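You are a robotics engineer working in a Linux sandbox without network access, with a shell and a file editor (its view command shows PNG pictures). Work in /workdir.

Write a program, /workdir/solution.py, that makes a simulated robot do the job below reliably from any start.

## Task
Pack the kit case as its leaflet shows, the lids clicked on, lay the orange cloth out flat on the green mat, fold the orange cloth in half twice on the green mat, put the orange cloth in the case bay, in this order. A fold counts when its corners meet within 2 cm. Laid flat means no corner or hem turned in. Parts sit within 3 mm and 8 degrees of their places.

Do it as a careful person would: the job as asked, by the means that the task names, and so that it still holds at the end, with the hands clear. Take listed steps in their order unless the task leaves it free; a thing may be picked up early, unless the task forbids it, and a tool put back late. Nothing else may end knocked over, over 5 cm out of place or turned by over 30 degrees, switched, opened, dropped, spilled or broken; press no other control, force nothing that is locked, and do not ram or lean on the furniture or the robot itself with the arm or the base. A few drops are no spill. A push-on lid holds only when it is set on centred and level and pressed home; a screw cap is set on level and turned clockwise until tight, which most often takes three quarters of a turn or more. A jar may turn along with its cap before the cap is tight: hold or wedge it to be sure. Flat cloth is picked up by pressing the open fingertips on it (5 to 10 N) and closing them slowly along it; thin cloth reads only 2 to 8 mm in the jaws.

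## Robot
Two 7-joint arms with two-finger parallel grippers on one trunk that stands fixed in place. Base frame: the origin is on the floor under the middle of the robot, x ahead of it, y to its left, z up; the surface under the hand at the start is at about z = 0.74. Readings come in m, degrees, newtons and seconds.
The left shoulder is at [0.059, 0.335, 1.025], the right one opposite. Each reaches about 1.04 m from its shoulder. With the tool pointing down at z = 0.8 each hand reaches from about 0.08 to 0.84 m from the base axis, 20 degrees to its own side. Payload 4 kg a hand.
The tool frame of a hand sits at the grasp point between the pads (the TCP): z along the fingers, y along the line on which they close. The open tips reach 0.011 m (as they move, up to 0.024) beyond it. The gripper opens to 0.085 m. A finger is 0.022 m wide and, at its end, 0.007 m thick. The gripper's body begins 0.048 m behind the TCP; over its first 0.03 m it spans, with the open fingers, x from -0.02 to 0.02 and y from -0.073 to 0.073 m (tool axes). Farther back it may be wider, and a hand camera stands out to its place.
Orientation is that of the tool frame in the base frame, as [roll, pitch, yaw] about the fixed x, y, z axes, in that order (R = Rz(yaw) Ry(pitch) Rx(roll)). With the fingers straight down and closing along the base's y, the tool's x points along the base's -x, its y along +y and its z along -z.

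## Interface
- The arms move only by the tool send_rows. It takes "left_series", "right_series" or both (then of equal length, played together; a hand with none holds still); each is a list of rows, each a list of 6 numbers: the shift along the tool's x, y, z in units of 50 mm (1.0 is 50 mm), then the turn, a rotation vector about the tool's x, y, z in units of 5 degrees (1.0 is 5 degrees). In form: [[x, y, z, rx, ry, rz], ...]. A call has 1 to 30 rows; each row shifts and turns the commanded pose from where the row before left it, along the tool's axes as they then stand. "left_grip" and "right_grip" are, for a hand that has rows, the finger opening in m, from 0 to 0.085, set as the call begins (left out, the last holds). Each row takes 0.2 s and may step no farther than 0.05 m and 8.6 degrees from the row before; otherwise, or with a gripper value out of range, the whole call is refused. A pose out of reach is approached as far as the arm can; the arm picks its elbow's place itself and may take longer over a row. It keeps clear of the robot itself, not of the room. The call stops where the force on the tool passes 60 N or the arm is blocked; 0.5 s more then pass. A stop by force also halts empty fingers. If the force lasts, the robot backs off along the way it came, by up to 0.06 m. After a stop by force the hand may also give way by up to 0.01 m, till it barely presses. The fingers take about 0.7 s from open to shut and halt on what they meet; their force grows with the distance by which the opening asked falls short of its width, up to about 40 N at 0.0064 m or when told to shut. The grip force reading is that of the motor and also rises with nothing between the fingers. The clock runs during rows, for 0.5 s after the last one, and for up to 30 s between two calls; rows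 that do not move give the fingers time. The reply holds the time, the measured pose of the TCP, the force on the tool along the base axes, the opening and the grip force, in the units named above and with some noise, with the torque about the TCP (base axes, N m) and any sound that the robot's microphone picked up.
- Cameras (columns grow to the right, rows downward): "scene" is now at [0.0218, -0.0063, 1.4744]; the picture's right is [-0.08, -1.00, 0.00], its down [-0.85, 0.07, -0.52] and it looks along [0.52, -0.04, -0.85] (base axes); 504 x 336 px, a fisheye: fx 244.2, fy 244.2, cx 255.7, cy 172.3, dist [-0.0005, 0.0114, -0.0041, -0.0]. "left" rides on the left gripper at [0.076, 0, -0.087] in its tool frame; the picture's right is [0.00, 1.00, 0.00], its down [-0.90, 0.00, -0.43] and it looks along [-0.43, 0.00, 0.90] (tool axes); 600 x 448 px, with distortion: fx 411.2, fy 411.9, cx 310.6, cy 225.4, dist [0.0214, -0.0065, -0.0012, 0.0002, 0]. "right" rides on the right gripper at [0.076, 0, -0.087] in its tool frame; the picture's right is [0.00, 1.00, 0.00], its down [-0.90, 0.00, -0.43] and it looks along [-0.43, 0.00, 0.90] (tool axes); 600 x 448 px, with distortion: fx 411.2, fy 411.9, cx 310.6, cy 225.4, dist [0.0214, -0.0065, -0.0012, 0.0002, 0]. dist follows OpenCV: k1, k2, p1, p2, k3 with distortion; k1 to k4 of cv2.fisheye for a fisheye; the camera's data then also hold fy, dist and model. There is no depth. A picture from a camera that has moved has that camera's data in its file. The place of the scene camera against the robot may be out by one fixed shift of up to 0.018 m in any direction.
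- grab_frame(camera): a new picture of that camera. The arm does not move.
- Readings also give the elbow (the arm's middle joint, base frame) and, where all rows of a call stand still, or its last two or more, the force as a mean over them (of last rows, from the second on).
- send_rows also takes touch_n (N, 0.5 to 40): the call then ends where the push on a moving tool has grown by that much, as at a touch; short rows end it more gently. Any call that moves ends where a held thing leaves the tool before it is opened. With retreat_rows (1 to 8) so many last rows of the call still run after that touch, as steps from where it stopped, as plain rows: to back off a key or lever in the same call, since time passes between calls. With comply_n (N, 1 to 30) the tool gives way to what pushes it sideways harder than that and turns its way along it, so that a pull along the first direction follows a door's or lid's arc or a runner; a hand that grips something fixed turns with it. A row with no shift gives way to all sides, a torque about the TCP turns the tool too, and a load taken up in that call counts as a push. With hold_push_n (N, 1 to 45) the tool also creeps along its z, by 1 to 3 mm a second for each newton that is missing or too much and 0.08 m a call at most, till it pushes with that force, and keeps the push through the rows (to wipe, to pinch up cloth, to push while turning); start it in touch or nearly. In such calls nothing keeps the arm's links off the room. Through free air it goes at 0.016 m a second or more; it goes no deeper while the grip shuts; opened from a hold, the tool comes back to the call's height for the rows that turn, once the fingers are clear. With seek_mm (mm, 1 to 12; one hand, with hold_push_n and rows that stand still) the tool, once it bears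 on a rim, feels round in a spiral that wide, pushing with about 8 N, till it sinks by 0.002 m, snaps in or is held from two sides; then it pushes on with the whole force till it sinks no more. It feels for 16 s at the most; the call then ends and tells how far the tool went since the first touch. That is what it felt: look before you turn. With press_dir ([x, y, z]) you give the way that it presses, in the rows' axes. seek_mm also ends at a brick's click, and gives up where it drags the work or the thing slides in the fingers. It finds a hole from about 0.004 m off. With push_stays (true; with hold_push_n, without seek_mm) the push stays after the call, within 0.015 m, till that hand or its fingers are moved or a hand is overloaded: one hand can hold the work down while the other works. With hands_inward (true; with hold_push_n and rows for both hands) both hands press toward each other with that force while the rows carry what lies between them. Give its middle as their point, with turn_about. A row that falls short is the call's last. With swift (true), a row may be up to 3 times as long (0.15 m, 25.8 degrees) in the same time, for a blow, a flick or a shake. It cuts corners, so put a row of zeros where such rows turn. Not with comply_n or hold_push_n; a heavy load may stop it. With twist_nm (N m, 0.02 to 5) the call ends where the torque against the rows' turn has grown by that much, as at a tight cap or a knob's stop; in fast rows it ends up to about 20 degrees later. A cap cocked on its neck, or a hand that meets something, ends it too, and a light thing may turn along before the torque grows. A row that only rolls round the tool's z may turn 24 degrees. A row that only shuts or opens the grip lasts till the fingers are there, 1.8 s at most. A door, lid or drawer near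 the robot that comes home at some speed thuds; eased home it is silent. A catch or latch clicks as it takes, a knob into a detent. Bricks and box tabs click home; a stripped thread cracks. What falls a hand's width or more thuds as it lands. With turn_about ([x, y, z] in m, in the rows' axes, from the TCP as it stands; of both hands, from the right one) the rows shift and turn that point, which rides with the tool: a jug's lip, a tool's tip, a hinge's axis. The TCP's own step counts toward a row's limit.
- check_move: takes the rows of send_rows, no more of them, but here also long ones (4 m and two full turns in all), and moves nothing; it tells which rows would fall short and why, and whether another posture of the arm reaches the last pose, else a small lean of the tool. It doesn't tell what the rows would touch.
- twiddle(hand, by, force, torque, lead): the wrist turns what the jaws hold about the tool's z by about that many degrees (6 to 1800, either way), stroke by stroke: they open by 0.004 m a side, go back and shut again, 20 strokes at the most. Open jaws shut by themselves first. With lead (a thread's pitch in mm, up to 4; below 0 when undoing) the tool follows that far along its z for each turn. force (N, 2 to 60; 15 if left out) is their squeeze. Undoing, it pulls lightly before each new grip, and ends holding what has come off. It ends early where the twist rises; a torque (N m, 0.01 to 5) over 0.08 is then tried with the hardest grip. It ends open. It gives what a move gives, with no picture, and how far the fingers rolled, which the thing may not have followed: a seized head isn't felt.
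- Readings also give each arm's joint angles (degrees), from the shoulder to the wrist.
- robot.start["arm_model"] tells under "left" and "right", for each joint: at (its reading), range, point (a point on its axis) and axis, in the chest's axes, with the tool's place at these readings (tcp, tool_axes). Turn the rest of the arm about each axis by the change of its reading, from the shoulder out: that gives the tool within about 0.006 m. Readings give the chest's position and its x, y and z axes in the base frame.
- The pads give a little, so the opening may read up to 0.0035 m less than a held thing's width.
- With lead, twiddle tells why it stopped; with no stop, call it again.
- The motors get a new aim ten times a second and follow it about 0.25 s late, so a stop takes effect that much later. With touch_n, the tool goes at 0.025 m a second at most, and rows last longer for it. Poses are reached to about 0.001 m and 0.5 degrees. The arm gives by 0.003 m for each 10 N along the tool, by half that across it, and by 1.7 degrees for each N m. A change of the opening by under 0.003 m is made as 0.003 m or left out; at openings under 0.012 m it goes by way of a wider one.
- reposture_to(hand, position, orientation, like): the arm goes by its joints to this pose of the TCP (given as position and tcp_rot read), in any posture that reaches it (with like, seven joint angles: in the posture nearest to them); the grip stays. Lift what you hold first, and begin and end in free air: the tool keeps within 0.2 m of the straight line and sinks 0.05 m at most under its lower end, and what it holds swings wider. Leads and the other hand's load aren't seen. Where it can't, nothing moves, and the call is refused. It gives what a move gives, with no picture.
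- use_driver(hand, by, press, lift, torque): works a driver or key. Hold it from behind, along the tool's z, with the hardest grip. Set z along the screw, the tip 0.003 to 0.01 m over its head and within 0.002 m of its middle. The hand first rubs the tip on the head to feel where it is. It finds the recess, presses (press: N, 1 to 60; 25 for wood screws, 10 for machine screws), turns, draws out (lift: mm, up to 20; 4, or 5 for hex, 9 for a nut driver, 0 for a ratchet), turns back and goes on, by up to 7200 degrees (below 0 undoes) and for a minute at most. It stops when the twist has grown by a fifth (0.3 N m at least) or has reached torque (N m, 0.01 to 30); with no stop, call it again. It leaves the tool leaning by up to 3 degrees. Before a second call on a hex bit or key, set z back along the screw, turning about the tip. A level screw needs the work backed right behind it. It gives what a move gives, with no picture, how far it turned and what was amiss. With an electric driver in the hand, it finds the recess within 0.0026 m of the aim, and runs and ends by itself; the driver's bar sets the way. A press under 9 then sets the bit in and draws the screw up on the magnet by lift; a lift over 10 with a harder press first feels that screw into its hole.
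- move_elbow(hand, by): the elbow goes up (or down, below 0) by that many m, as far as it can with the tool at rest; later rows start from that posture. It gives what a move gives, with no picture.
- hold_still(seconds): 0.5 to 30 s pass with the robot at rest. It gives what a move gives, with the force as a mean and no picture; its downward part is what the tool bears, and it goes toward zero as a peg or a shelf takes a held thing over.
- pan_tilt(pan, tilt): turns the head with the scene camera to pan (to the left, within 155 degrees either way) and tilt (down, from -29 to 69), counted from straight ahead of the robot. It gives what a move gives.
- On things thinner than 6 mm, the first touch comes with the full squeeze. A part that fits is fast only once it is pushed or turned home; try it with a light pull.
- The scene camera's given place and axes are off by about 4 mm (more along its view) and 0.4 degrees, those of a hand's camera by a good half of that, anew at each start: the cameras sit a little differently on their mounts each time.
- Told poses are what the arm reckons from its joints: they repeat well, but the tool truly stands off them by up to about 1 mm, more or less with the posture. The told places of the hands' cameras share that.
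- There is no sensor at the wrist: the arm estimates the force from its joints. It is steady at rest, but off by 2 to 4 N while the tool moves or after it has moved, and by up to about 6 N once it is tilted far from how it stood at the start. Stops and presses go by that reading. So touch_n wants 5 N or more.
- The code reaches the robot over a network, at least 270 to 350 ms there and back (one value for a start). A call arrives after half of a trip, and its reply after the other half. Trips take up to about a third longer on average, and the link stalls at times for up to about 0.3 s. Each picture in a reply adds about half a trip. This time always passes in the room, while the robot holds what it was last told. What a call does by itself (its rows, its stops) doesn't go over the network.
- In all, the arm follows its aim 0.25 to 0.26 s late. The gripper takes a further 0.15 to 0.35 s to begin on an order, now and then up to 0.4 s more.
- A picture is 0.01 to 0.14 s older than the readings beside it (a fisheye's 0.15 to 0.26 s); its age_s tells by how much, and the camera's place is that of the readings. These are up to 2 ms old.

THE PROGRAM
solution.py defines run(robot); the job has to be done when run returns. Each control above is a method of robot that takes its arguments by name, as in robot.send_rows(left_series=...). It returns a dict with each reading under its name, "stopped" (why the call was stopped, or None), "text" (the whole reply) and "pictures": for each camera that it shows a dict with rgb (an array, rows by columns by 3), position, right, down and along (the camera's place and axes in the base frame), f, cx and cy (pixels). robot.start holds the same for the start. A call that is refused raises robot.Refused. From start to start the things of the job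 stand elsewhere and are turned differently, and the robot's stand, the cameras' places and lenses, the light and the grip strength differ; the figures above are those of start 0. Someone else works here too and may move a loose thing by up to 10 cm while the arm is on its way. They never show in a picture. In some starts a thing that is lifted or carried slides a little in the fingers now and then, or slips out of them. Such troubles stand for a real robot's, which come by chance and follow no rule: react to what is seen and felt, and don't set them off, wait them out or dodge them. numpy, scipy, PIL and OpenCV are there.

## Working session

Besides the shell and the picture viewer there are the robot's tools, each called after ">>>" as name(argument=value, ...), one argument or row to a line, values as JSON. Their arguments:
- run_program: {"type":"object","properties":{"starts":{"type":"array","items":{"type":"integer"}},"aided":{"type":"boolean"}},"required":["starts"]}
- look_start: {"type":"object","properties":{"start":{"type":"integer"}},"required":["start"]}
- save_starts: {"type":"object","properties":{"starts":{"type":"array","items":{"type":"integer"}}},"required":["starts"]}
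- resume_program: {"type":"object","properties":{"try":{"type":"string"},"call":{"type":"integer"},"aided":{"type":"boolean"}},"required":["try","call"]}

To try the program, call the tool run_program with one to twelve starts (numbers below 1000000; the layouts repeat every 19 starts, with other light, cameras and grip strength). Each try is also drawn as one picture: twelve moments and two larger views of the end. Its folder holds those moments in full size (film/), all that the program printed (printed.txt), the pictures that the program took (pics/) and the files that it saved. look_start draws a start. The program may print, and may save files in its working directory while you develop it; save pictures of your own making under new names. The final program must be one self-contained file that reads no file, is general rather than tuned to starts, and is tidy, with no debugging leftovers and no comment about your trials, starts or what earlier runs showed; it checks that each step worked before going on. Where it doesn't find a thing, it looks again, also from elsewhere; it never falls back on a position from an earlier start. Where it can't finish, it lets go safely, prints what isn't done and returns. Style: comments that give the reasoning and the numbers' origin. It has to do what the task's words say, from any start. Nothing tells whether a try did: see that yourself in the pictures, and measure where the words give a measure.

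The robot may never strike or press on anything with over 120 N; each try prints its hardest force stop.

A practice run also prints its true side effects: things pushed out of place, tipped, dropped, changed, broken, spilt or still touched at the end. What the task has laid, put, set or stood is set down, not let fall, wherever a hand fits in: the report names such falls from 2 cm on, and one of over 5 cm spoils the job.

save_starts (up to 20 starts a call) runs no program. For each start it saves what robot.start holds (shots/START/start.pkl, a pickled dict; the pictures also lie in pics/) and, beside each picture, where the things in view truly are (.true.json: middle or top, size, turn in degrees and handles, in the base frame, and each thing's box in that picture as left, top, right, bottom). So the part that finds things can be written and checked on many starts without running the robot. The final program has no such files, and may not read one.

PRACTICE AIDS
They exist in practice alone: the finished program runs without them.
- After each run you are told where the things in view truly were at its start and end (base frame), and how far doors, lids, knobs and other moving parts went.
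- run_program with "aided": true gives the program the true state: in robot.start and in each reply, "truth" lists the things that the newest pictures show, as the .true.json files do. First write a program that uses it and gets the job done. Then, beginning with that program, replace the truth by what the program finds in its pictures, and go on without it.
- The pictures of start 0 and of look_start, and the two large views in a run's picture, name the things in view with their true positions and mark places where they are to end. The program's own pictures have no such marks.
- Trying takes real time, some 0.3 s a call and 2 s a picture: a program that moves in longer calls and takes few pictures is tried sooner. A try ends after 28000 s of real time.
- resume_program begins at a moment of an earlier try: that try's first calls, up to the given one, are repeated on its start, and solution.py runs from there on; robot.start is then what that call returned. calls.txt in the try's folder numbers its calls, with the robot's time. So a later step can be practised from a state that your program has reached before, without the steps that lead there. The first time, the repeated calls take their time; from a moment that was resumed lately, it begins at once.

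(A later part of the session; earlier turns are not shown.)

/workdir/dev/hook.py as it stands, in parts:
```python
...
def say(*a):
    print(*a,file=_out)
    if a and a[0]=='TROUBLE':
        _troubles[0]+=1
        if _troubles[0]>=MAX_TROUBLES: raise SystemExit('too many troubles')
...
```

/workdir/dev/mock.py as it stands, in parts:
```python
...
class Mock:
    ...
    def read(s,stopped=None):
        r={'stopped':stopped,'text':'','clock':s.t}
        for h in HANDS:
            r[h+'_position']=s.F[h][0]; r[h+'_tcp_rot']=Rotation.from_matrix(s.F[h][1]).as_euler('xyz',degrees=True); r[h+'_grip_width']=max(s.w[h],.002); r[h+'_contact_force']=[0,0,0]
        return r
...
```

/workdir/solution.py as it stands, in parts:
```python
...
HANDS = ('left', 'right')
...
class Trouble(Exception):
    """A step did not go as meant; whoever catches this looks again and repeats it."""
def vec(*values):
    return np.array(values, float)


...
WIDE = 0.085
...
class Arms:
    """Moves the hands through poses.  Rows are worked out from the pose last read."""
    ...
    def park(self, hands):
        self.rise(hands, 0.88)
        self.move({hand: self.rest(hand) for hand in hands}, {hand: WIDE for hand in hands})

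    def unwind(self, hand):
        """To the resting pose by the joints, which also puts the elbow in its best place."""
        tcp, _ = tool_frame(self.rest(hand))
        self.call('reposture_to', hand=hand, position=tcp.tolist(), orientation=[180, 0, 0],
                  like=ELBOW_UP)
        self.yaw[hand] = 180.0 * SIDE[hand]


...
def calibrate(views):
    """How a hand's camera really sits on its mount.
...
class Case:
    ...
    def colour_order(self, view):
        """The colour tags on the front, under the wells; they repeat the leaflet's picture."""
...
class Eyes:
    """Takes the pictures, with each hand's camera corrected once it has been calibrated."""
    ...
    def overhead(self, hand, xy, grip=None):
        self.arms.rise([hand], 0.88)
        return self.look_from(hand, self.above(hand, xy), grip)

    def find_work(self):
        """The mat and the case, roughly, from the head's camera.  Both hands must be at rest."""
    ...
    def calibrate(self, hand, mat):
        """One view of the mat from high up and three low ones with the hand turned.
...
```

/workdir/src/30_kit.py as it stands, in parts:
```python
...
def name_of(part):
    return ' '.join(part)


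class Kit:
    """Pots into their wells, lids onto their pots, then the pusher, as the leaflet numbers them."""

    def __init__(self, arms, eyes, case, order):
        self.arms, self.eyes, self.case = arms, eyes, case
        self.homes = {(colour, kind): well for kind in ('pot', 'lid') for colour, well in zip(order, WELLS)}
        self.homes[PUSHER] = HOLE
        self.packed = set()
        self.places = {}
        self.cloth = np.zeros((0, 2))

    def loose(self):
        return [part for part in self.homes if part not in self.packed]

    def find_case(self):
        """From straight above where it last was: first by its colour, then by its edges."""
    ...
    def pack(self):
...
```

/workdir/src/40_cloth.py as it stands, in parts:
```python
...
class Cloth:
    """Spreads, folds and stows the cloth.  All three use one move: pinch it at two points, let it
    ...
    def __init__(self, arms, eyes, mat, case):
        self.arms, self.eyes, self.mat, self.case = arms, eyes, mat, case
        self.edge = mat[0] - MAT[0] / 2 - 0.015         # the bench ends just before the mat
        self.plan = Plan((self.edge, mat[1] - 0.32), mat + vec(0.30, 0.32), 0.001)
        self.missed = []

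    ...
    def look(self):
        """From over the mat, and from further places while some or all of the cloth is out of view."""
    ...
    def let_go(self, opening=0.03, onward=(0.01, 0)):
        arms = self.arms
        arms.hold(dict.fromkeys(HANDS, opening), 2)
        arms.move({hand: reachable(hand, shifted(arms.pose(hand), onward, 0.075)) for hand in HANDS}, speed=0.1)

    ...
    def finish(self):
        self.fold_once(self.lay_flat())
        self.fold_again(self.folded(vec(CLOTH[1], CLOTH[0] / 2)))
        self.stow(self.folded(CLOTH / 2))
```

```bash
cd /workdir; cat src/40_cloth.py; cat dev/hook.py dev/y4.py dev/y5.py dev/cl.py dev/t.py
```

```text
# ---------------------------------------------------------------------------------- handling the cloth

JAWS = 0.036                                # the opening for a pinch on one layer
BITE = 0.029                                # corner to inner pad; from 26 mm on the tip buckles up
PRESS = 7                                   # newtons on the cloth while the jaws close
APART = 0.20                                # upright hands need 17 cm between them
NARROW = CLOTH[0] / 4 - 0.020               # half the spacing of the hands on the folded cloth
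CAMERAS_OUT = {'left': 270, 'right': -270}  # hands side by side, jaws closing along x


class Cloth:
    """Spreads, folds and stows the cloth.  All three use one move: pinch it at two points, let it
    hang from them so that its own weight straightens it, and lay it down trailing behind them.
    """

    def __init__(self, arms, eyes, mat, case):
        self.arms, self.eyes, self.mat, self.case = arms, eyes, mat, case
        self.edge = mat[0] - MAT[0] / 2 - 0.015         # the bench ends just before the mat
        self.plan = Plan((self.edge, mat[1] - 0.32), mat + vec(0.30, 0.32), 0.001)
        self.missed = []

    # ---- looking

    def outline(self, views, plan):
        return Outline(views, [view.colour('cloth') * ~self.case.covers(view) for view in views], plan)

    def look(self):
        """From over the mat, and from further places while some or all of the cloth is out of view."""
        self.arms.rise(HANDS, 0.82)
        self.arms.move({'left': self.arms.rest('left'), 'right': self.eyes.above('right', self.mat)},
                       dict.fromkeys(HANDS, WIDE), speed=0.24, settle=1)
        views, outline = [self.eyes.look('right')], None
        for shift in ((-0.12, -0.12), (-0.12, 0.12), (0.08, 0)):
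            place = self.mat + shift
            with contextlib.suppress(Trouble):
                outline = self.outline(views, self.plan)
                hidden = outline.points[outline.cut_off & (outline.points[:, 0] > self.edge + 0.005)]
                if not len(hidden):
                    break
                place = np.clip(hidden[len(hidden) // 2], self.mat - 0.12, self.mat + 0.12)
            views.append(self.eyes.overhead('right', place))
        return outline or self.outline(views, self.plan)

    def on_mat(self, sheet):
        corners = sheet.xy + turned(rectangle(sheet.size), sheet.yaw)
        return (abs(corners - self.mat) < MAT / 2).all()

    def lies_as(self, sheet, size, flaw):
        return self.on_mat(sheet) and sheet.flaw < flaw and abs(sheet.size - size).max() < 0.008

    # ---- moves

    def holds(self, hand):
        """Empty jaws shut to nothing; one pinched layer reads 1.2 mm or more."""
        return 0.0006 < self.arms.width(hand) < 0.02

    def press_on(self, spots, opening):
        self.arms.move({hand: shifted(p, z=0.018) for hand, p in spots.items()},
                       dict.fromkeys(spots, opening), speed=0.12)
        for hand, p in spots.items():
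            self.arms.go(hand, shifted(p, z=-0.01), speed=0.025, touch_n=5)

    def pick_up(self, hands):
        self.arms.move({hand: shifted(self.arms.pose(hand), z=0.015) for hand in hands}, speed=0.05)
        say('GRIP', [self.arms.width(hand) for hand in hands])
        return all(self.holds(hand) for hand in hands)

    def pinch(self, spots, opening=JAWS):
        """The slow closing under pressure leaves the grip loose, so the last of it is a plain one."""
        self.press_on(spots, opening)
        self.arms.hold(dict.fromkeys(spots, 0.009), 2, hold_push_n=PRESS)
        self.arms.hold(dict.fromkeys(spots, 0), 2)
        return self.pick_up(spots)

    def let_go(self, opening=0.03, onward=(0.01, 0)):
        arms = self.arms
        arms.hold(dict.fromkeys(HANDS, opening), 2)
        arms.move({hand: reachable(hand, shifted(arms.pose(hand), onward, 0.075)) for hand in HANDS}, speed=0.1)

    @staticmethod
    def pair(xy, z, half, across=90, tilt=0, yaws=CAMERAS_OUT):
        """The hands at the ends of a level bar that points from the right one to the left one.

        They turn with the bar, and tilt away from each other to make room for their wrists.
        """
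        way = heading(across)
        return {hand: pose(xy + SIDE[hand] * half * way, z, yaws[hand] + across - 90, -SIDE[hand] * lean * way)
                for hand, lean in zip(HANDS, np.broadcast_to(tilt, 2))}

    def carry(self, *stops, speed=0.15, settle=0, **options):
        """Through these pairs of poses.  The bar turns about its middle, so it keeps its length."""
        def as_bar(pair):
            left, right = pair['left'], pair['right']
            span = left[:2] - right[:2]
            return vec(*(left + right)[:2] / 2, 90 + wrap(bearing(span) - 90), norm(span) / 2, *left[2:], *right[2:])

        def as_pair(bar):
            end = bar[3] * heading(bar[2])
            return {'left': reachable('left', vec(*bar[:2] + end, *bar[4:8])),
                    'right': reachable('right', vec(*bar[:2] - end, *bar[8:]))}

        path = [{hand: self.arms.pose(hand) for hand in HANDS}]
        for first, last in itertools.pairwise(map(as_bar, path + list(stops))):
            fine = [as_pair(first + share * (last - first)) for share in np.linspace(0, 1, 7)]
            count = max(sum(rows_between(a[hand], b[hand], speed) for a, b in itertools.pairwise(fine))
                        for hand in HANDS)
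            path += [as_pair(first + share * (last - first))
                     for share in np.linspace(0, 1, max(int(np.ceil(count)), 1) + 1)[1:]]
        path = path[1:] + path[-1:] * settle
        return self.arms.play({hand: [pair[hand] for pair in path] for hand in HANDS}, **options)

    def draw_over_edge(self, y, half, tilt, hang, end):
        """Hang the cloth before the bench and draw it up over the edge, which strokes it flat."""
        def at(x, z):
            return self.pair(vec(self.edge + x, y), z, half, tilt=tilt)

        self.carry(at(-0.04, TABLE + hang + 0.015))
        self.carry(at(-0.04, min(TABLE + hang / 3, 0.85)), at(0.035, 0.778), speed=0.14)
        self.carry(at(end - 0.015, 0.765), speed=0.12)

    # ---- spreading

    def grip_on(self, hand, corner, whole=False):
        """Where to pinch a corner.

        Best is its very tip, closing along the bisector with the outer finger on the mat.  Both
        fingers have to touch, so the hand can lean only about the line on which they close.  Where
        that does not reach, or the tip was missed, both fingers go on the cloth further in.
        """
        def upright(depth, yaw):
            p = pose(corner.xy + depth * heading(corner.inward), TABLE, yaw)
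            while yaw_room(hand, p) < 20:
                p[3] -= 180 * np.sign(p[3] - 180 * SIDE[hand])
            return reachable(hand, p, along=heading(p[3]))

        yaw = CAMERAS_OUT[hand] + corner.inward
        choices = [] if whole else [upright(BITE - JAWS / 2, yaw)]
        choices += [upright(0.03, yaw + turn) for turn in (0, 30, -30, 60, -60, 90)]
        return min(choices, key=lambda p: max(norm(p[4:]), 12))

    def choose_corners(self, outline, laid):
        """The two points most likely to be neighbouring corners, one for each hand."""
        corners = [corner for corner in outline.corners() if self.case.distance(corner.xy) > 0.03]
        if laid and corners:
            # What hung lowest came over the edge last, and the lowest point is always a corner.
            corners.sort(key=lambda corner: corner.xy[0])
            corners[0] = corners[0]._replace(score=0.5 + corners[0].score / 2)
        worths = {}
        for (index, corner), hand in itertools.product(enumerate(corners), HANDS):
            misses = sum(norm(corner.xy - place) < 0.025 for place in self.missed)
            lean = norm(reachable(hand, pose(corner.xy, TABLE, 0))[4:])
            worths[hand, index] = corner.score * 0.4 ** misses / (1 + (lean / 22) ** 4)

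        def worth(indices):
            left, right = (corners[index] for index in indices)
            length, across = norm(left.xy - right.xy), abs(wrap(bearing(left.xy - right.xy) - 75))
            value = worths['left', indices[0]] * worths['right', indices[1]]
            value /= (1 + (across / 70) ** 6) * (1 + (0.09 / length) ** 8)
            if outline.straight(left, right):
                value *= 1 + sum(bonus for side, bonus in zip(CLOTH, (2, 3)) if -0.03 < length - side < 0.01)
            return value

        if len(corners) < 2:
            raise Trouble('the cloth shows no two corners')
        best = max(itertools.permutations(range(len(corners)), 2), key=worth)
        say('PAIR', [(corners[i].xy.round(3), round(corners[i].inward), round(corners[i].score, 2)) for i in best], round(worth(best), 2))
        return {hand: corners[index] for hand, index in zip(HANDS, best)}

    def take_corner(self, hand, corner):
        """Look at the corner from close by, since the other hand's pinch draws the cloth along."""
        for whole in (False, True):
            hover = shifted(self.grip_on(hand, corner, whole), z=0.07)
            self.arms.rise([hand], hover[2] - 0.01)
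            view = self.eyes.look_from(hand, hover, JAWS)
            near = self.outline([view], Plan(corner.xy - 0.09, corner.xy + 0.09, 0.0005)).corners()
            near = [(found.score / (1 + (norm(found.xy - corner.xy) / 0.025) ** 2), found) for found in near]
            if not near or max(near, key=lambda entry: entry[0])[0] < 0.08:
                break
            corner = max(near, key=lambda entry: entry[0])[1]
            say('CORNER', hand, corner.xy.round(4), round(corner.inward), round(corner.score, 2))
            if self.pinch({hand: self.grip_on(hand, corner, whole)}):
                return
        self.missed.append(corner.xy)
        raise Trouble(f'the {hand} hand did not get its corner')

    def spread(self, corners):
        """Take two corners, pull the hem between them taut and lay the cloth from the edge on."""
        arms = self.arms
        self.take_corner('right', corners['right'])
        here, other = arms.pose('right'), corners['left'].xy
        if norm(here[:2] - other) < APART:
            arms.go('right', reachable('right', pose(other + APART * unit(here[:2] - other), 0.755, here[3])), speed=0.1)
        self.take_corner('left', corners['left'])
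        self.missed = []
        half, high = norm(arms.pose('left')[:2] - arms.pose('right')[:2]) / 2, TABLE + CLOTH[0] + 0.015
        middle = vec(self.edge + 0.12, self.mat[1] + 0.01)
        self.carry({hand: shifted(arms.pose(hand), z=0.07) for hand in HANDS},
                   self.pair(middle, high, half - 0.003, tilt=10), settle=1)
        if all(map(self.holds, HANDS)):
            self.carry(self.pair(middle, high, norm(CLOTH) / 2 - 0.012, tilt=10), speed=0.015, touch_n=5)
            half = norm(arms.pose('left')[:2] - arms.pose('right')[:2]) / 2 - 0.001
        say('SPAN', round(2 * half, 3), [arms.width(hand) for hand in HANDS])
        # The wider it is held, the less of it hangs: the long side, down to 21 cm from a diagonal.
        end = 0.03 + np.interp(2 * half, [CLOTH[1] + 0.02, norm(CLOTH)], [CLOTH[0], 0.23])
        self.draw_over_edge(middle[1], half, 8, CLOTH[0], end)
        # Let go under tension, it would jump.
        self.carry(self.pair(vec(self.edge + end, middle[1]), TABLE + 0.006, 0.98 * half, tilt=5), speed=0.1, settle=1)
        self.let_go()

    def iron(self, sheet):
        """A pinch leaves a crease that would turn the corner in later; pressing takes it out.

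        The fingers come from inside just over the cloth, which pushes a curled tip outward.
        """
        arms = self.arms
        corners = sorted(sheet.xy + turned(rectangle(sheet.size), sheet.yaw), key=lambda xy: xy[0])
        for two in (corners[:2], corners[2:]):
            spots, inside = {}, {}
            for hand, xy in zip(HANDS, sorted(two, key=lambda xy: -xy[1])):
                inward = sheet.yaw + bearing(np.sign(turned(sheet.xy - xy, -sheet.yaw)))
                spots[hand] = reachable(hand, pose(xy + 0.012 * heading(inward), TABLE + 0.006,
                                                   CAMERAS_OUT[hand] + wrap(inward)))
                spots[hand][2] += 0.011 * np.sin(np.radians(norm(spots[hand][4:])))
                inside[hand] = shifted(spots[hand], 0.025 * heading(inward))
            arms.move({hand: reachable(hand, shifted(p, z=0.04)) for hand, p in inside.items()},
                      dict.fromkeys(HANDS, 0.0))
            arms.move(inside, speed=0.1, settle=1)
            arms.move(spots, speed=0.04)
            arms.play({hand: [arms.pose(hand)] * 12 for hand in HANDS}, hold_push_n=25)
            arms.rise(HANDS, 0.79, speed=0.1)

    def lay_flat(self):
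        """Each laying shows more of the true corners; from two of one side the cloth comes out flat."""
        laid = ironed = False
        for _ in range(12):
            outline = self.look()
            sheet = outline.sheet()
            say('SHEET', round(outline.area / CLOTH.prod(), 3), sheet.xy.round(4), round(sheet.yaw, 1), sheet.size.round(4), round(sheet.flaw, 4))
            if ironed and self.lies_as(sheet, CLOTH, 0.007):
                return sheet
            try:
                if not ironed and self.lies_as(sheet, CLOTH, 0.016):
                    ironed = True
                    self.iron(sheet)
                else:
                    ironed = False
                    self.spread(self.choose_corners(outline, laid))
                    laid = True
            except Trouble as trouble:
                say('TROUBLE', trouble)
                self.put_down()
        raise Trouble('the cloth does not come flat')

    # ---- folding

    def pinch_middle(self, sheet, half, tilt, opening, yaws=CAMERAS_OUT, shift=0.0):
        """Pinch the line that halves the long side near both of its ends."""
        across = 45 + wrap(sheet.yaw + 45, 180)
        xy = sheet.xy + shift * heading(across)
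        self.arms.move({hand: reachable(hand, p) for hand, p in
                        self.pair(xy, 0.90, half + 0.035, across, tilt, yaws).items()},
                       dict.fromkeys(HANDS, opening), speed=0.24)
        spots = {hand: reachable(hand, p, along=heading(across))
                 for hand, p in self.pair(xy, TABLE, half, across, tilt, yaws).items()}
        self.arms.move({hand: shifted(p, z=0.06) for hand, p in spots.items()})
        if not self.pinch(spots, opening):
            raise Trouble('the pinch on the fold line failed')
        return across

    def fold_once(self, sheet):
        """Lifted by its middle the cloth hangs in two equal halves.  It is laid down crosswise, so
        that the hands can stand side by side for the second fold.
        """
        half, hang, yaws = CLOTH[1] / 2 - 0.016, CLOTH[0] / 2, {'left': 270, 'right': -90}
        across = self.pinch_middle(sheet, half, 0, JAWS, yaws)
        top, turn = TABLE + hang + 0.01, bearing(self.mat) + 25
        way = heading(turn + 90)
        end = vec(self.edge + 0.18, self.mat[1] + 0.05) + way * hang / 2

        def landing(left):
            """A slope 7 cm longer than the cloth, so that it trails and stays straight."""
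            return self.pair(end - way * (hang + 0.07) * left, 0.75 + (top - 0.75) * left ** 1.15, half, turn, 0, yaws)

        self.carry(self.pair(sheet.xy, top + 0.025, half, across, 0, yaws),
                   {hand: shifted(p, z=0.02) for hand, p in landing(1).items()}, settle=5)
        self.carry(*map(landing, np.linspace(1, 0, 9)[1:]), speed=0.1)
        self.let_go(0.02, 0.01 * way)

    def fold_again(self, sheet):
        hang = CLOTH[1] / 2
        half, tilt = 0.063, (20, 0)
        across = self.pinch_middle(sheet, half, tilt, 0.05, shift=0.003)
        self.carry(self.pair(sheet.xy, TABLE + hang + 0.03, half, across, tilt))
        y = self.mat[1] + 0.06
        self.draw_over_edge(y, half, 10, hang, 0.21)
        self.carry(self.pair(vec(self.edge + 0.21, y), 0.753, half, tilt=10), speed=0.1, settle=1)
        self.let_go(0.02)

    # ---- stowing

    def take_folded(self, sheet):
        """Take all four layers by the far edge, which is the fold.

        A pinch from both sides would lift the top layers only.  So the near fingers pin the pile
        down and stay, while the far ones plough under its edge: the hands follow the closing.
        """
        arms, across = self.arms, 90 + wrap(sheet.yaw - 90, 180)
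        way, opening = heading(across - 90), 0.040
        xy = sheet.xy + way * (sheet.size[1] / 2 - 0.034 + opening / 2)
        spots = {hand: reachable(hand, p - vec(0, 0, 0, 0, *2 * way), along=heading(across))
                 for hand, p in self.pair(xy, TABLE, NARROW, across, 6).items()}
        arms.move({hand: reachable(hand, p) for hand, p in self.pair(xy, 0.90, NARROW + 0.04, across, 10).items()},
                  dict.fromkeys(HANDS, opening), speed=0.24)
        arms.move({hand: shifted(p, z=0.06) for hand, p in spots.items()})
        self.press_on(spots, opening)
        arms.play({hand: [arms.pose(hand)] * 3 for hand in HANDS}, hold_push_n=PRESS)
        for width in np.linspace(opening, 0, 6)[1:]:
            arms.play({hand: [shifted(arms.pose(hand), -way * opening / 10)] for hand in HANDS},
                      dict.fromkeys(HANDS, width))
        if not self.pick_up(HANDS):
            raise Trouble('the folded cloth was not caught')
        self.carry(self.pair(xy, 0.93, NARROW, across, 6))

    def stow(self, sheet):
        """Draw the folded cloth in over the lids, as over the bench's edge before."""
        self.take_folded(sheet)

        def at(x, z):
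            return self.pair(self.case.at(vec(x, -0.012)), z, NARROW, 90 + self.case.yaw, 6)

        self.carry(at(-0.145, 0.93))
        self.carry(at(-0.14, 0.86), at(-0.10, 0.825), at(-0.04, 0.815), speed=0.1)
        self.carry(at(0.0, 0.79), at(0.035, 0.765), at(0.067, 0.757), speed=0.06, settle=1)
        self.eyes.look('scene')
        self.let_go()

    def put_down(self):
        """Whatever hangs in a hand is laid on the mat before the fingers open."""
        arms = self.arms
        holding = [hand for hand in HANDS if self.holds(hand)]
        if holding and max(arms.pose(hand)[2] for hand in holding) > 0.78:
            half = max(norm(arms.pose('left')[:2] - arms.pose('right')[:2]) / 2, NARROW)
            arms.rise(HANDS, 0.95)
            self.carry(self.pair(self.mat - vec(0.05, 0), 0.95, half, tilt=10),
                       self.pair(self.mat + vec(0.05, 0), 0.76, half, tilt=10))
        self.let_go()

    def folded(self, size):
        outline = self.look()
        sheet = outline.sheet()
        say('SHEET', round(outline.area / size.prod(), 3), sheet.xy.round(4), round(sheet.yaw, 1), sheet.size.round(4), round(sheet.flaw, 4))
        if not self.lies_as(sheet, size, 0.016):
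            raise Trouble('the fold is not neat')
        return sheet

    def finish(self):
        self.fold_once(self.lay_flat())
        self.fold_again(self.folded(vec(CLOTH[1], CLOTH[0] / 2)))
        self.stow(self.folded(CLOTH / 2))




# ---- development hook (never in the final program)
import time as _t
_out=open('log.txt','w',buffering=1); _t0=_t.time(); TRUTH={}; _n=[0]
_troubles=[0]; MAX_TROUBLES=4
def say(*a):
    print(*a,file=_out)
    if a and a[0]=='TROUBLE':
        _troubles[0]+=1
        if _troubles[0]>=MAX_TROUBLES: raise SystemExit('too many troubles')
_KNOWN=['clock','chest position','chest axes','head pan, tilt']+[h+'_'+k for h in HANDS for k in['position','tcp_rot','contact_force','moment','grip_width','finger_force','joint angles','elbow','mean force']]+['stops so far']
import os as _os
_last=[None]
def _pic(): return max(_os.listdir('pics'))[:-4]
_call=Arms.call
def _logged(self,control,**a):
    try: r=_call(self,control,**a)
    except Trouble as e: say('REFUSED',e); raise
    _n[0]+=1
    for t in r.get('truth',[]) or []:
        o=TRUTH.get(t['name']); TRUTH[t['name']]=t
        if 'tilt' in t and (not o or t['centre']!=o['centre'] and norm(vec(*t['centre'])-o['centre'])>.0015 or abs(t['tilt']-o['tilt'])>1) and any(k in t['name'] for k in('pot','pusher','kit case')): say('TRUTH',t['name'],t['centre'],'tilt',t['tilt'],'yaw',t['yaw'])
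    if control=='grab_frame':
        t=TRUTH.get('orange cloth'); c=(t['own_corners'],t['lies_open'],t['top_z']) if t else (); say(_n[0],'pic',a['camera'],_pic(),*(c if c!=_last[0] else ())); _last[0]=c; return r
    extra=[l[:220] for l in r['text'].split('\n') if l.split(':')[0] not in _KNOWN and 'allow a turn' not in l]
    opt={k:v for k,v in a.items() if 'series' not in k and 'grip' not in k and k not in('position','orientation','like')}
    for h in HANDS:
        if h+'_series' in a or a.get('hand')==h:
            p=self.pose(h); say(_n[0],h[0],*['%.4f'%v for v in p[:3]],*['%.0f'%v for v in p[3:]],'F',*r[h+'_contact_force'],'w',r[h+'_grip_width'],r[h+'_finger_force'],'q',*[int(v) for v in r[h+'_joint angles']],'t',r['clock'],round(_t.time()-_t0),opt or '',extra or ''); extra=None
    return r
Arms.call=_logged
def run(robot):
    arms=Arms(robot); eyes=Eyes(arms)
    for h in HANDS: arms.unwind(h)
    mat,case,view=eyes.find_work()
    eyes.calibrate('left',mat); say('FIX',eyes.fix['left'])
    kit=Kit(arms,eyes,case,LEAFLET_ORDER); kit.find_case(); say('ORDER',kit.case.colour_order(view))
    kit.pack(); say('PACKED',len(kit.packed))
    arms.park(['left'])
def dry(robot):
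    arms=Arms(robot); eyes=Eyes(arms)
    for h in HANDS: arms.unwind(h)
    eyes.look('scene'); mat=vec(*TRUTH['green mat']['top'][:2]); case=Case(mat+(.06,.365),0)
    c=Cloth(arms,eyes,mat,case); e=c.edge; y=mat[1]+.01; yaws={'left': 270, 'right': -90}; turn=bearing(mat)+25; way=heading(turn+90); end=vec(e+.18,mat[1]+.05)+way*.0875
    arms.move({h:reachable(h,p) for h,p in c.pair(vec(e+.12,y),1.0,.15).items()},{h:0 for h in HANDS})
    steps=[c.pair(vec(e+.12,y),1.106,.1,tilt=10),c.pair(vec(e-.04,y),1.106,.1,tilt=8),c.pair(vec(e-.04,y),1.106,.125,tilt=8),c.pair(vec(e-.04,y),1.106,.21,tilt=8),c.pair(vec(e-.04,y),.85,.21,tilt=8),c.pair(vec(e-.04,y),.85,.125,tilt=8),
      c.pair(vec(e-.04,y+.05),.88,NARROW,tilt=10),c.pair(vec(e-.04,y+.05),.80,NARROW,tilt=10),c.pair(vec(e-.04,y+.05),.88,NARROW,tilt=10),c.pair(vec(e+.18,y+.04),.85,NARROW,turn+90,tilt=10),c.pair(vec(e+.2,y),.95,.15),
      c.pair(vec(e+.2,y),.95,.15,90,0,{'left':270,'right':-180}),c.pair(vec(e+.2,y),.95,.11,90,0,yaws),c.pair(end-way*.245,.945,.11,turn,0,yaws),c.pair(end,.85,.11,turn,0,yaws),c.pair(vec(e+.2,y),.95,.15),
      c.pair(case.at(vec(-.145,-.012)),.93,NARROW,tilt=6),c.pair(case.at(vec(.067,-.012)),.83,NARROW,tilt=6)]
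    for k,s in enumerate(steps):
        try: c.carry(s,speed=.24)
        except Trouble as t: say('FAIL',k,t)
def run(robot):
    if robot.start['clock']<1: return dry(robot)
    arms=Arms(robot); eyes=Eyes(arms)
    for h in HANDS: arms.unwind(h)
    mat,case,view=eyes.find_work()
    mat=eyes.calibrate('right',mat); say('FIX',eyes.fix['right'],'MAT',mat)
    kit=Kit(arms,eyes,case,LEAFLET_ORDER); kit.find_case()
    c=Cloth(arms,eyes,mat,kit.case)
    try: c.finish()
    except Trouble as t: say('END TROUBLE',t); return
    arms.park(['right']); eyes.overhead('left',kit.case.xy,WIDE); arms.park(['left'])
# dev/cl.py run [montage cols] : cloth summary of a run, and a montage of its overhead views
import sys,re,glob,cv2,numpy as np
sys.path.insert(0,'/workdir/dev'); from mont import mont
def summary(run,show=True):
    L=open(f'/workdir/runs/{run}/log.txt').read().split('\n'); ims=[]; last=None; t=''; C=''
    for l in L:
        w=l.split()
        if not w: continue
        m=re.search(r' t ([\d.]+) (\d+)',l)
        if m: t=f'{float(m[1]):.0f}/{m[2]}'; n=w[0]
        if len(w)>3 and w[1]=='pic':
            last=f'/workdir/runs/{run}/pics/{w[3].rstrip(".")}.png'
            if '[[' in l: c=np.array(eval(l[l.index('[['):l.index(']]')+2])); C=' '.join('%.0f,%.0f,%.0f'%tuple((p-(0,0,.74))*1000) for p in c)+' '+l[l.index(']]')+3:]
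        if w[0] in('SHEET','BAY'):
            ims.append(last)
            if show: print(n,t,re.sub(r' +',' ',l),'|',C)
        elif show and w[0] in('PAIR','SPAN','GRIP','TROUBLE','END','REFUSED','NOTE'): print('   ',re.sub(r'np.float64|array| ','',l) if w[0]=='PAIR' else l[:200])
    return ims,last
if __name__=='__main__':
    ims,last=summary(sys.argv[1]); mont(ims+[last]*(last not in ims),int(sys.argv[2]) if len(sys.argv)>2 else 4,.75,crop=(70,0,530,448))
import glob,json,pickle,sys,os
_src=''.join(open(f).read() for f in sorted(glob.glob('/workdir/src/*.py')))
exec(compile(_src,'src','exec'))
sys.path.insert(0,'/workdir/dev')
from vw import load
from mont import mont
np.set_printoptions(precision=4,suppress=True,linewidth=200)
CAMAX=np.array([[0,1,0],[-.9023,0,-.4311],[-.4311,0,.9023]]).T
def say(*a): print(*a)
def V(f,fix=np.zeros(6),w=.085):
    c=load(f); v=View(c,fix); v.file=f
    if 'scene' not in f:
        u,_,vt=np.linalg.svd(CAMAX); ca=u@vt
        axes=v.told[1]@ca.T; tcp=v.told[0]-axes@vec(.076,0,-.087); v.hide_fingers(tcp,axes,w); v.tcp=tcp; v.tool=axes
    return v
def pics(run,cam=''): return sorted(glob.glob(f'/workdir/runs/{run}/pics/*{cam}.png'))
def bgr(v): return v.rgb[...,::-1].copy()

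import re
def log(run):
    """pictures of a run with the width, truth so far"""
    out=[];w={'l':.085,'r':.085};T={};pose_={}
    for l in open(f'/workdir/runs/{run}/log.txt'):
        t=l.split()
        if len(t)>12 and t[1] in'lr' and 'w' in t: w[t[1]]=float(t[t.index('w')+1]); pose_[t[1]]=vec(*map(float,t[2:8]))
        elif t and t[0]=='TRUTH':
            m=re.match(r'TRUTH (.*) (\[.*\]) tilt (\S+)',l)
            if m: T[m[1]]=vec(*eval(m[2]),float(m[3]))
        elif len(t)>3 and t[1]=='pic': out.append(dict(n=int(t[0]),cam=t[2],file=f'/workdir/runs/{run}/pics/{t[3].rstrip(".")}',w=w.get(t[2][0],0),T=dict(T),pose=pose_.get(t[2][0])))
    return out
def runfix(run,cam='left'): return calibrate([V(e['file']) for e in log(run) if e['cam']==cam][:4])
PARTS=[(c,k) for k in('pot','lid') for c in LEAFLET_ORDER]+[('dark','pusher')]
TN=lambda p:{'pot':'%s parts pot','lid':'%s pot lid','pusher':'%s pusher'}[p[1]]%p[0]
def layout(s):
    T={}
    for f in glob.glob(f'/workdir/shots/{s%19}/**/*.true.json',recursive=True):
        d=json.load(open(f)); d=d if isinstance(d,list) else d.get('things',d)
        for t in d: T[t['name']]=vec(*t.get('centre',t.get('top',[0,0,0])),0)
    return T
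```

```bash
cd /workdir; cat > src/90_main.py <<'EOF'
# ---------------------------------------------------------------------------------- the job

def run(robot):
    arms = Arms(robot)
    eyes = Eyes(arms)
    to_do = ['pack the kit', 'lay the cloth flat, fold it twice and put it in the bay']
    try:
        for hand in HANDS:
            arms.unwind(hand)
        mat, case, view = eyes.find_work()
        for hand in HANDS:
            mat = eyes.calibrate(hand, mat)
        kit = Kit(arms, eyes, case, view)
        kit.pack()
        to_do.pop(0)
        say('NOTE', 'PACKED')
        Cloth(arms, eyes, mat, kit.case).finish()
        to_do.pop(0)
    except Trouble as trouble:
        say('END', trouble)
        print(f'Stopped because {trouble}.  Not done: {"; ".join(to_do)}.')
    with contextlib.suppress(Trouble):
        arms.park(HANDS)
    if not to_do:
        print('The kit is packed and the folded cloth lies in the bay.')


EOF
python - <<'EOF'
import re
p='src/30_kit.py'; s=open(p).read()
s=s.replace('''    def __init__(self, arms, eyes, case, order):
        self.arms, self.eyes, self.case = arms, eyes, case
''','''    def __init__(self, arms, eyes, case, front_view):
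        self.arms, self.eyes, self.case = arms, eyes, case
        self.find_case()
        order = self.case.colour_order(front_view)
        say('NOTE', order)
''')
s=s.replace('''                    self.places = {}

''','''                    self.places = {}
            else:
                raise Trouble(f'the {name_of(part)} could not be packed')
        self.find_case()

''')
open(p,'w').write(s)
p='src/40_cloth.py'; s=open(p).read()
s=s.replace("vec(x, -0.012)","vec(x, -0.004)").replace("""        self.eyes.look('scene')
        self.let_go()
""","""        self.let_go()
        self.arms.park(['right'])
        self.eyes.overhead('left', self.case.xy, WIDE)
        say('BAY')
""")
open(p,'w').write(s)
p='dev/hook.py'; s=open(p).read()
s=s.replace("MAX_TROUBLES=4","MAX_TROUBLES=7; MAX_REAL=3600").replace("    _n[0]+=1\n","    _n[0]+=1\n    if _t.time()-_t0>MAX_REAL: say('END','real time up'); raise SystemExit('time')\n")
open(p,'w').write(s)
EOF
tail -22 src/30_kit.py; cat dev/mock.py; cat src/*.py dev/hook.py > solution.py; python -m pyflakes solution.py 2>&1 | head; python -c "import ast;ast.parse(open('solution.py').read())"
```

```text
        if not self.seated(part):
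            raise Trouble(f'the {name_of(part)} does not sit right')
        self.packed.add(part)

    def pack(self):
        self.survey()
        for part in self.loose():
            for _ in range(3):
                try:
                    self.put(part)
                    break
                except Trouble as trouble:
                    say('TROUBLE', trouble)
                    self.eyes.look(PACKER)
                    self.arms.hold({PACKER: 0.06}, 2)
                    self.arms.rise([PACKER], CARRY_Z)
                    self.places = {}
            else:
                raise Trouble(f'the {name_of(part)} could not be packed')
        self.find_case()


exec(open('/workdir/dev/t11.py').read().split("if __name__")[0])
class Mock:
    class Refused(Exception): pass
    def __init__(s,verbose=False):
        s.F={h:tool_frame(Arms.rest(h)) for h in HANDS}; s.w={h:.085 for h in HANDS}; s.t=0; s.n=0; s.start=s.read(); s.verbose=verbose; s.paths=[]
    def read(s,stopped=None):
        r={'stopped':stopped,'text':'','clock':s.t}
        for h in HANDS:
            r[h+'_position']=s.F[h][0]; r[h+'_tcp_rot']=Rotation.from_matrix(s.F[h][1]).as_euler('xyz',degrees=True); r[h+'_grip_width']=max(s.w[h],.002); r[h+'_contact_force']=[0,0,0]
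        return r
    def send_rows(s,**a):
        s.n+=1; stopped=None; N=max(len(a.get(h+'_series',[])) for h in HANDS); assert 1<=N<=30
        for h in HANDS:
            if h+'_grip' in a: s.w[h]=a[h+'_grip']; assert h+'_series' in a
        for k in range(N):
            for h in HANDS:
                if h+'_series' not in a: continue
                r=np.array(a[h+'_series'][k]); assert norm(r[:3])<=1 and norm(r[3:])*5<=8.6,(h,r)
                p,R=s.F[h]; s.F[h]=(p+R@r[:3]*.05,R@Rotation.from_rotvec(r[3:]*5,degrees=True).as_matrix())
                if 'touch_n' in a and (s.F[h][0]+TIP*s.F[h][1][:,2])[2]<.7415: stopped='as much as was asked'
            if 'touch_n' in a and len([h for h in HANDS if h+'_series' in a])==2 and norm(s.F['left'][0]-s.F['right'][0])>.25: stopped='as much as was asked'
            s.t+=.2; s.paths.append(dict(s.F))
            if stopped: break
        s.t+=.85
        return s.read(stopped)
def fake(mat,verbose=True):
    m=Mock(); arms=Arms(m); arms.yaw={h:180.*SIDE[h] for h in HANDS}; eyes=Eyes(arms); eyes.look=lambda c:None
    play=arms.play
    def p(paths,*a,**k):
        r=play(paths,*a,**k)
        if verbose: print(m.n,round(m.t),len(next(iter(paths.values()))),*[h[0]+' %.3f %.3f %.3f %.0f %.0f %.0f'%tuple(arms.pose(h))+' r%.0f'%yaw_room(h,arms.pose(h)) for h in paths],k or '')
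        return r
    arms.play=p
    return m,Cloth(arms,eyes,vec(*mat),Case(vec(*mat)+(.06,.365),0))
if __name__=='__main__':
    mat=vec(.535,-.265); m,c=fake(mat)
    class O:
        def corners(s): return list(cs.values())
    c.outline=lambda *a:O()
    cs={'left':Corner(mat+(.03,.06),-60,.9,0),'right':Corner(mat+(.1,-.06),110,.9,0)}
    c.spread(cs); S=Sheet(vec(c.edge+.215,mat[1]+.01),1.,CLOTH,0); print('iron'); c.iron(S); print('f1'); c.fold_once(S)
    print('f2'); c.fold_again(Sheet(vec(c.edge+.18,mat[1]+.05),bearing(mat)+25,vec(.253,.1755),0)); print('stow'); c.stow(Sheet(vec(c.edge+.15,mat[1]+.06),-89,CLOTH/2,0)); c.put_down()
python3.13: No module named pyflakes
```

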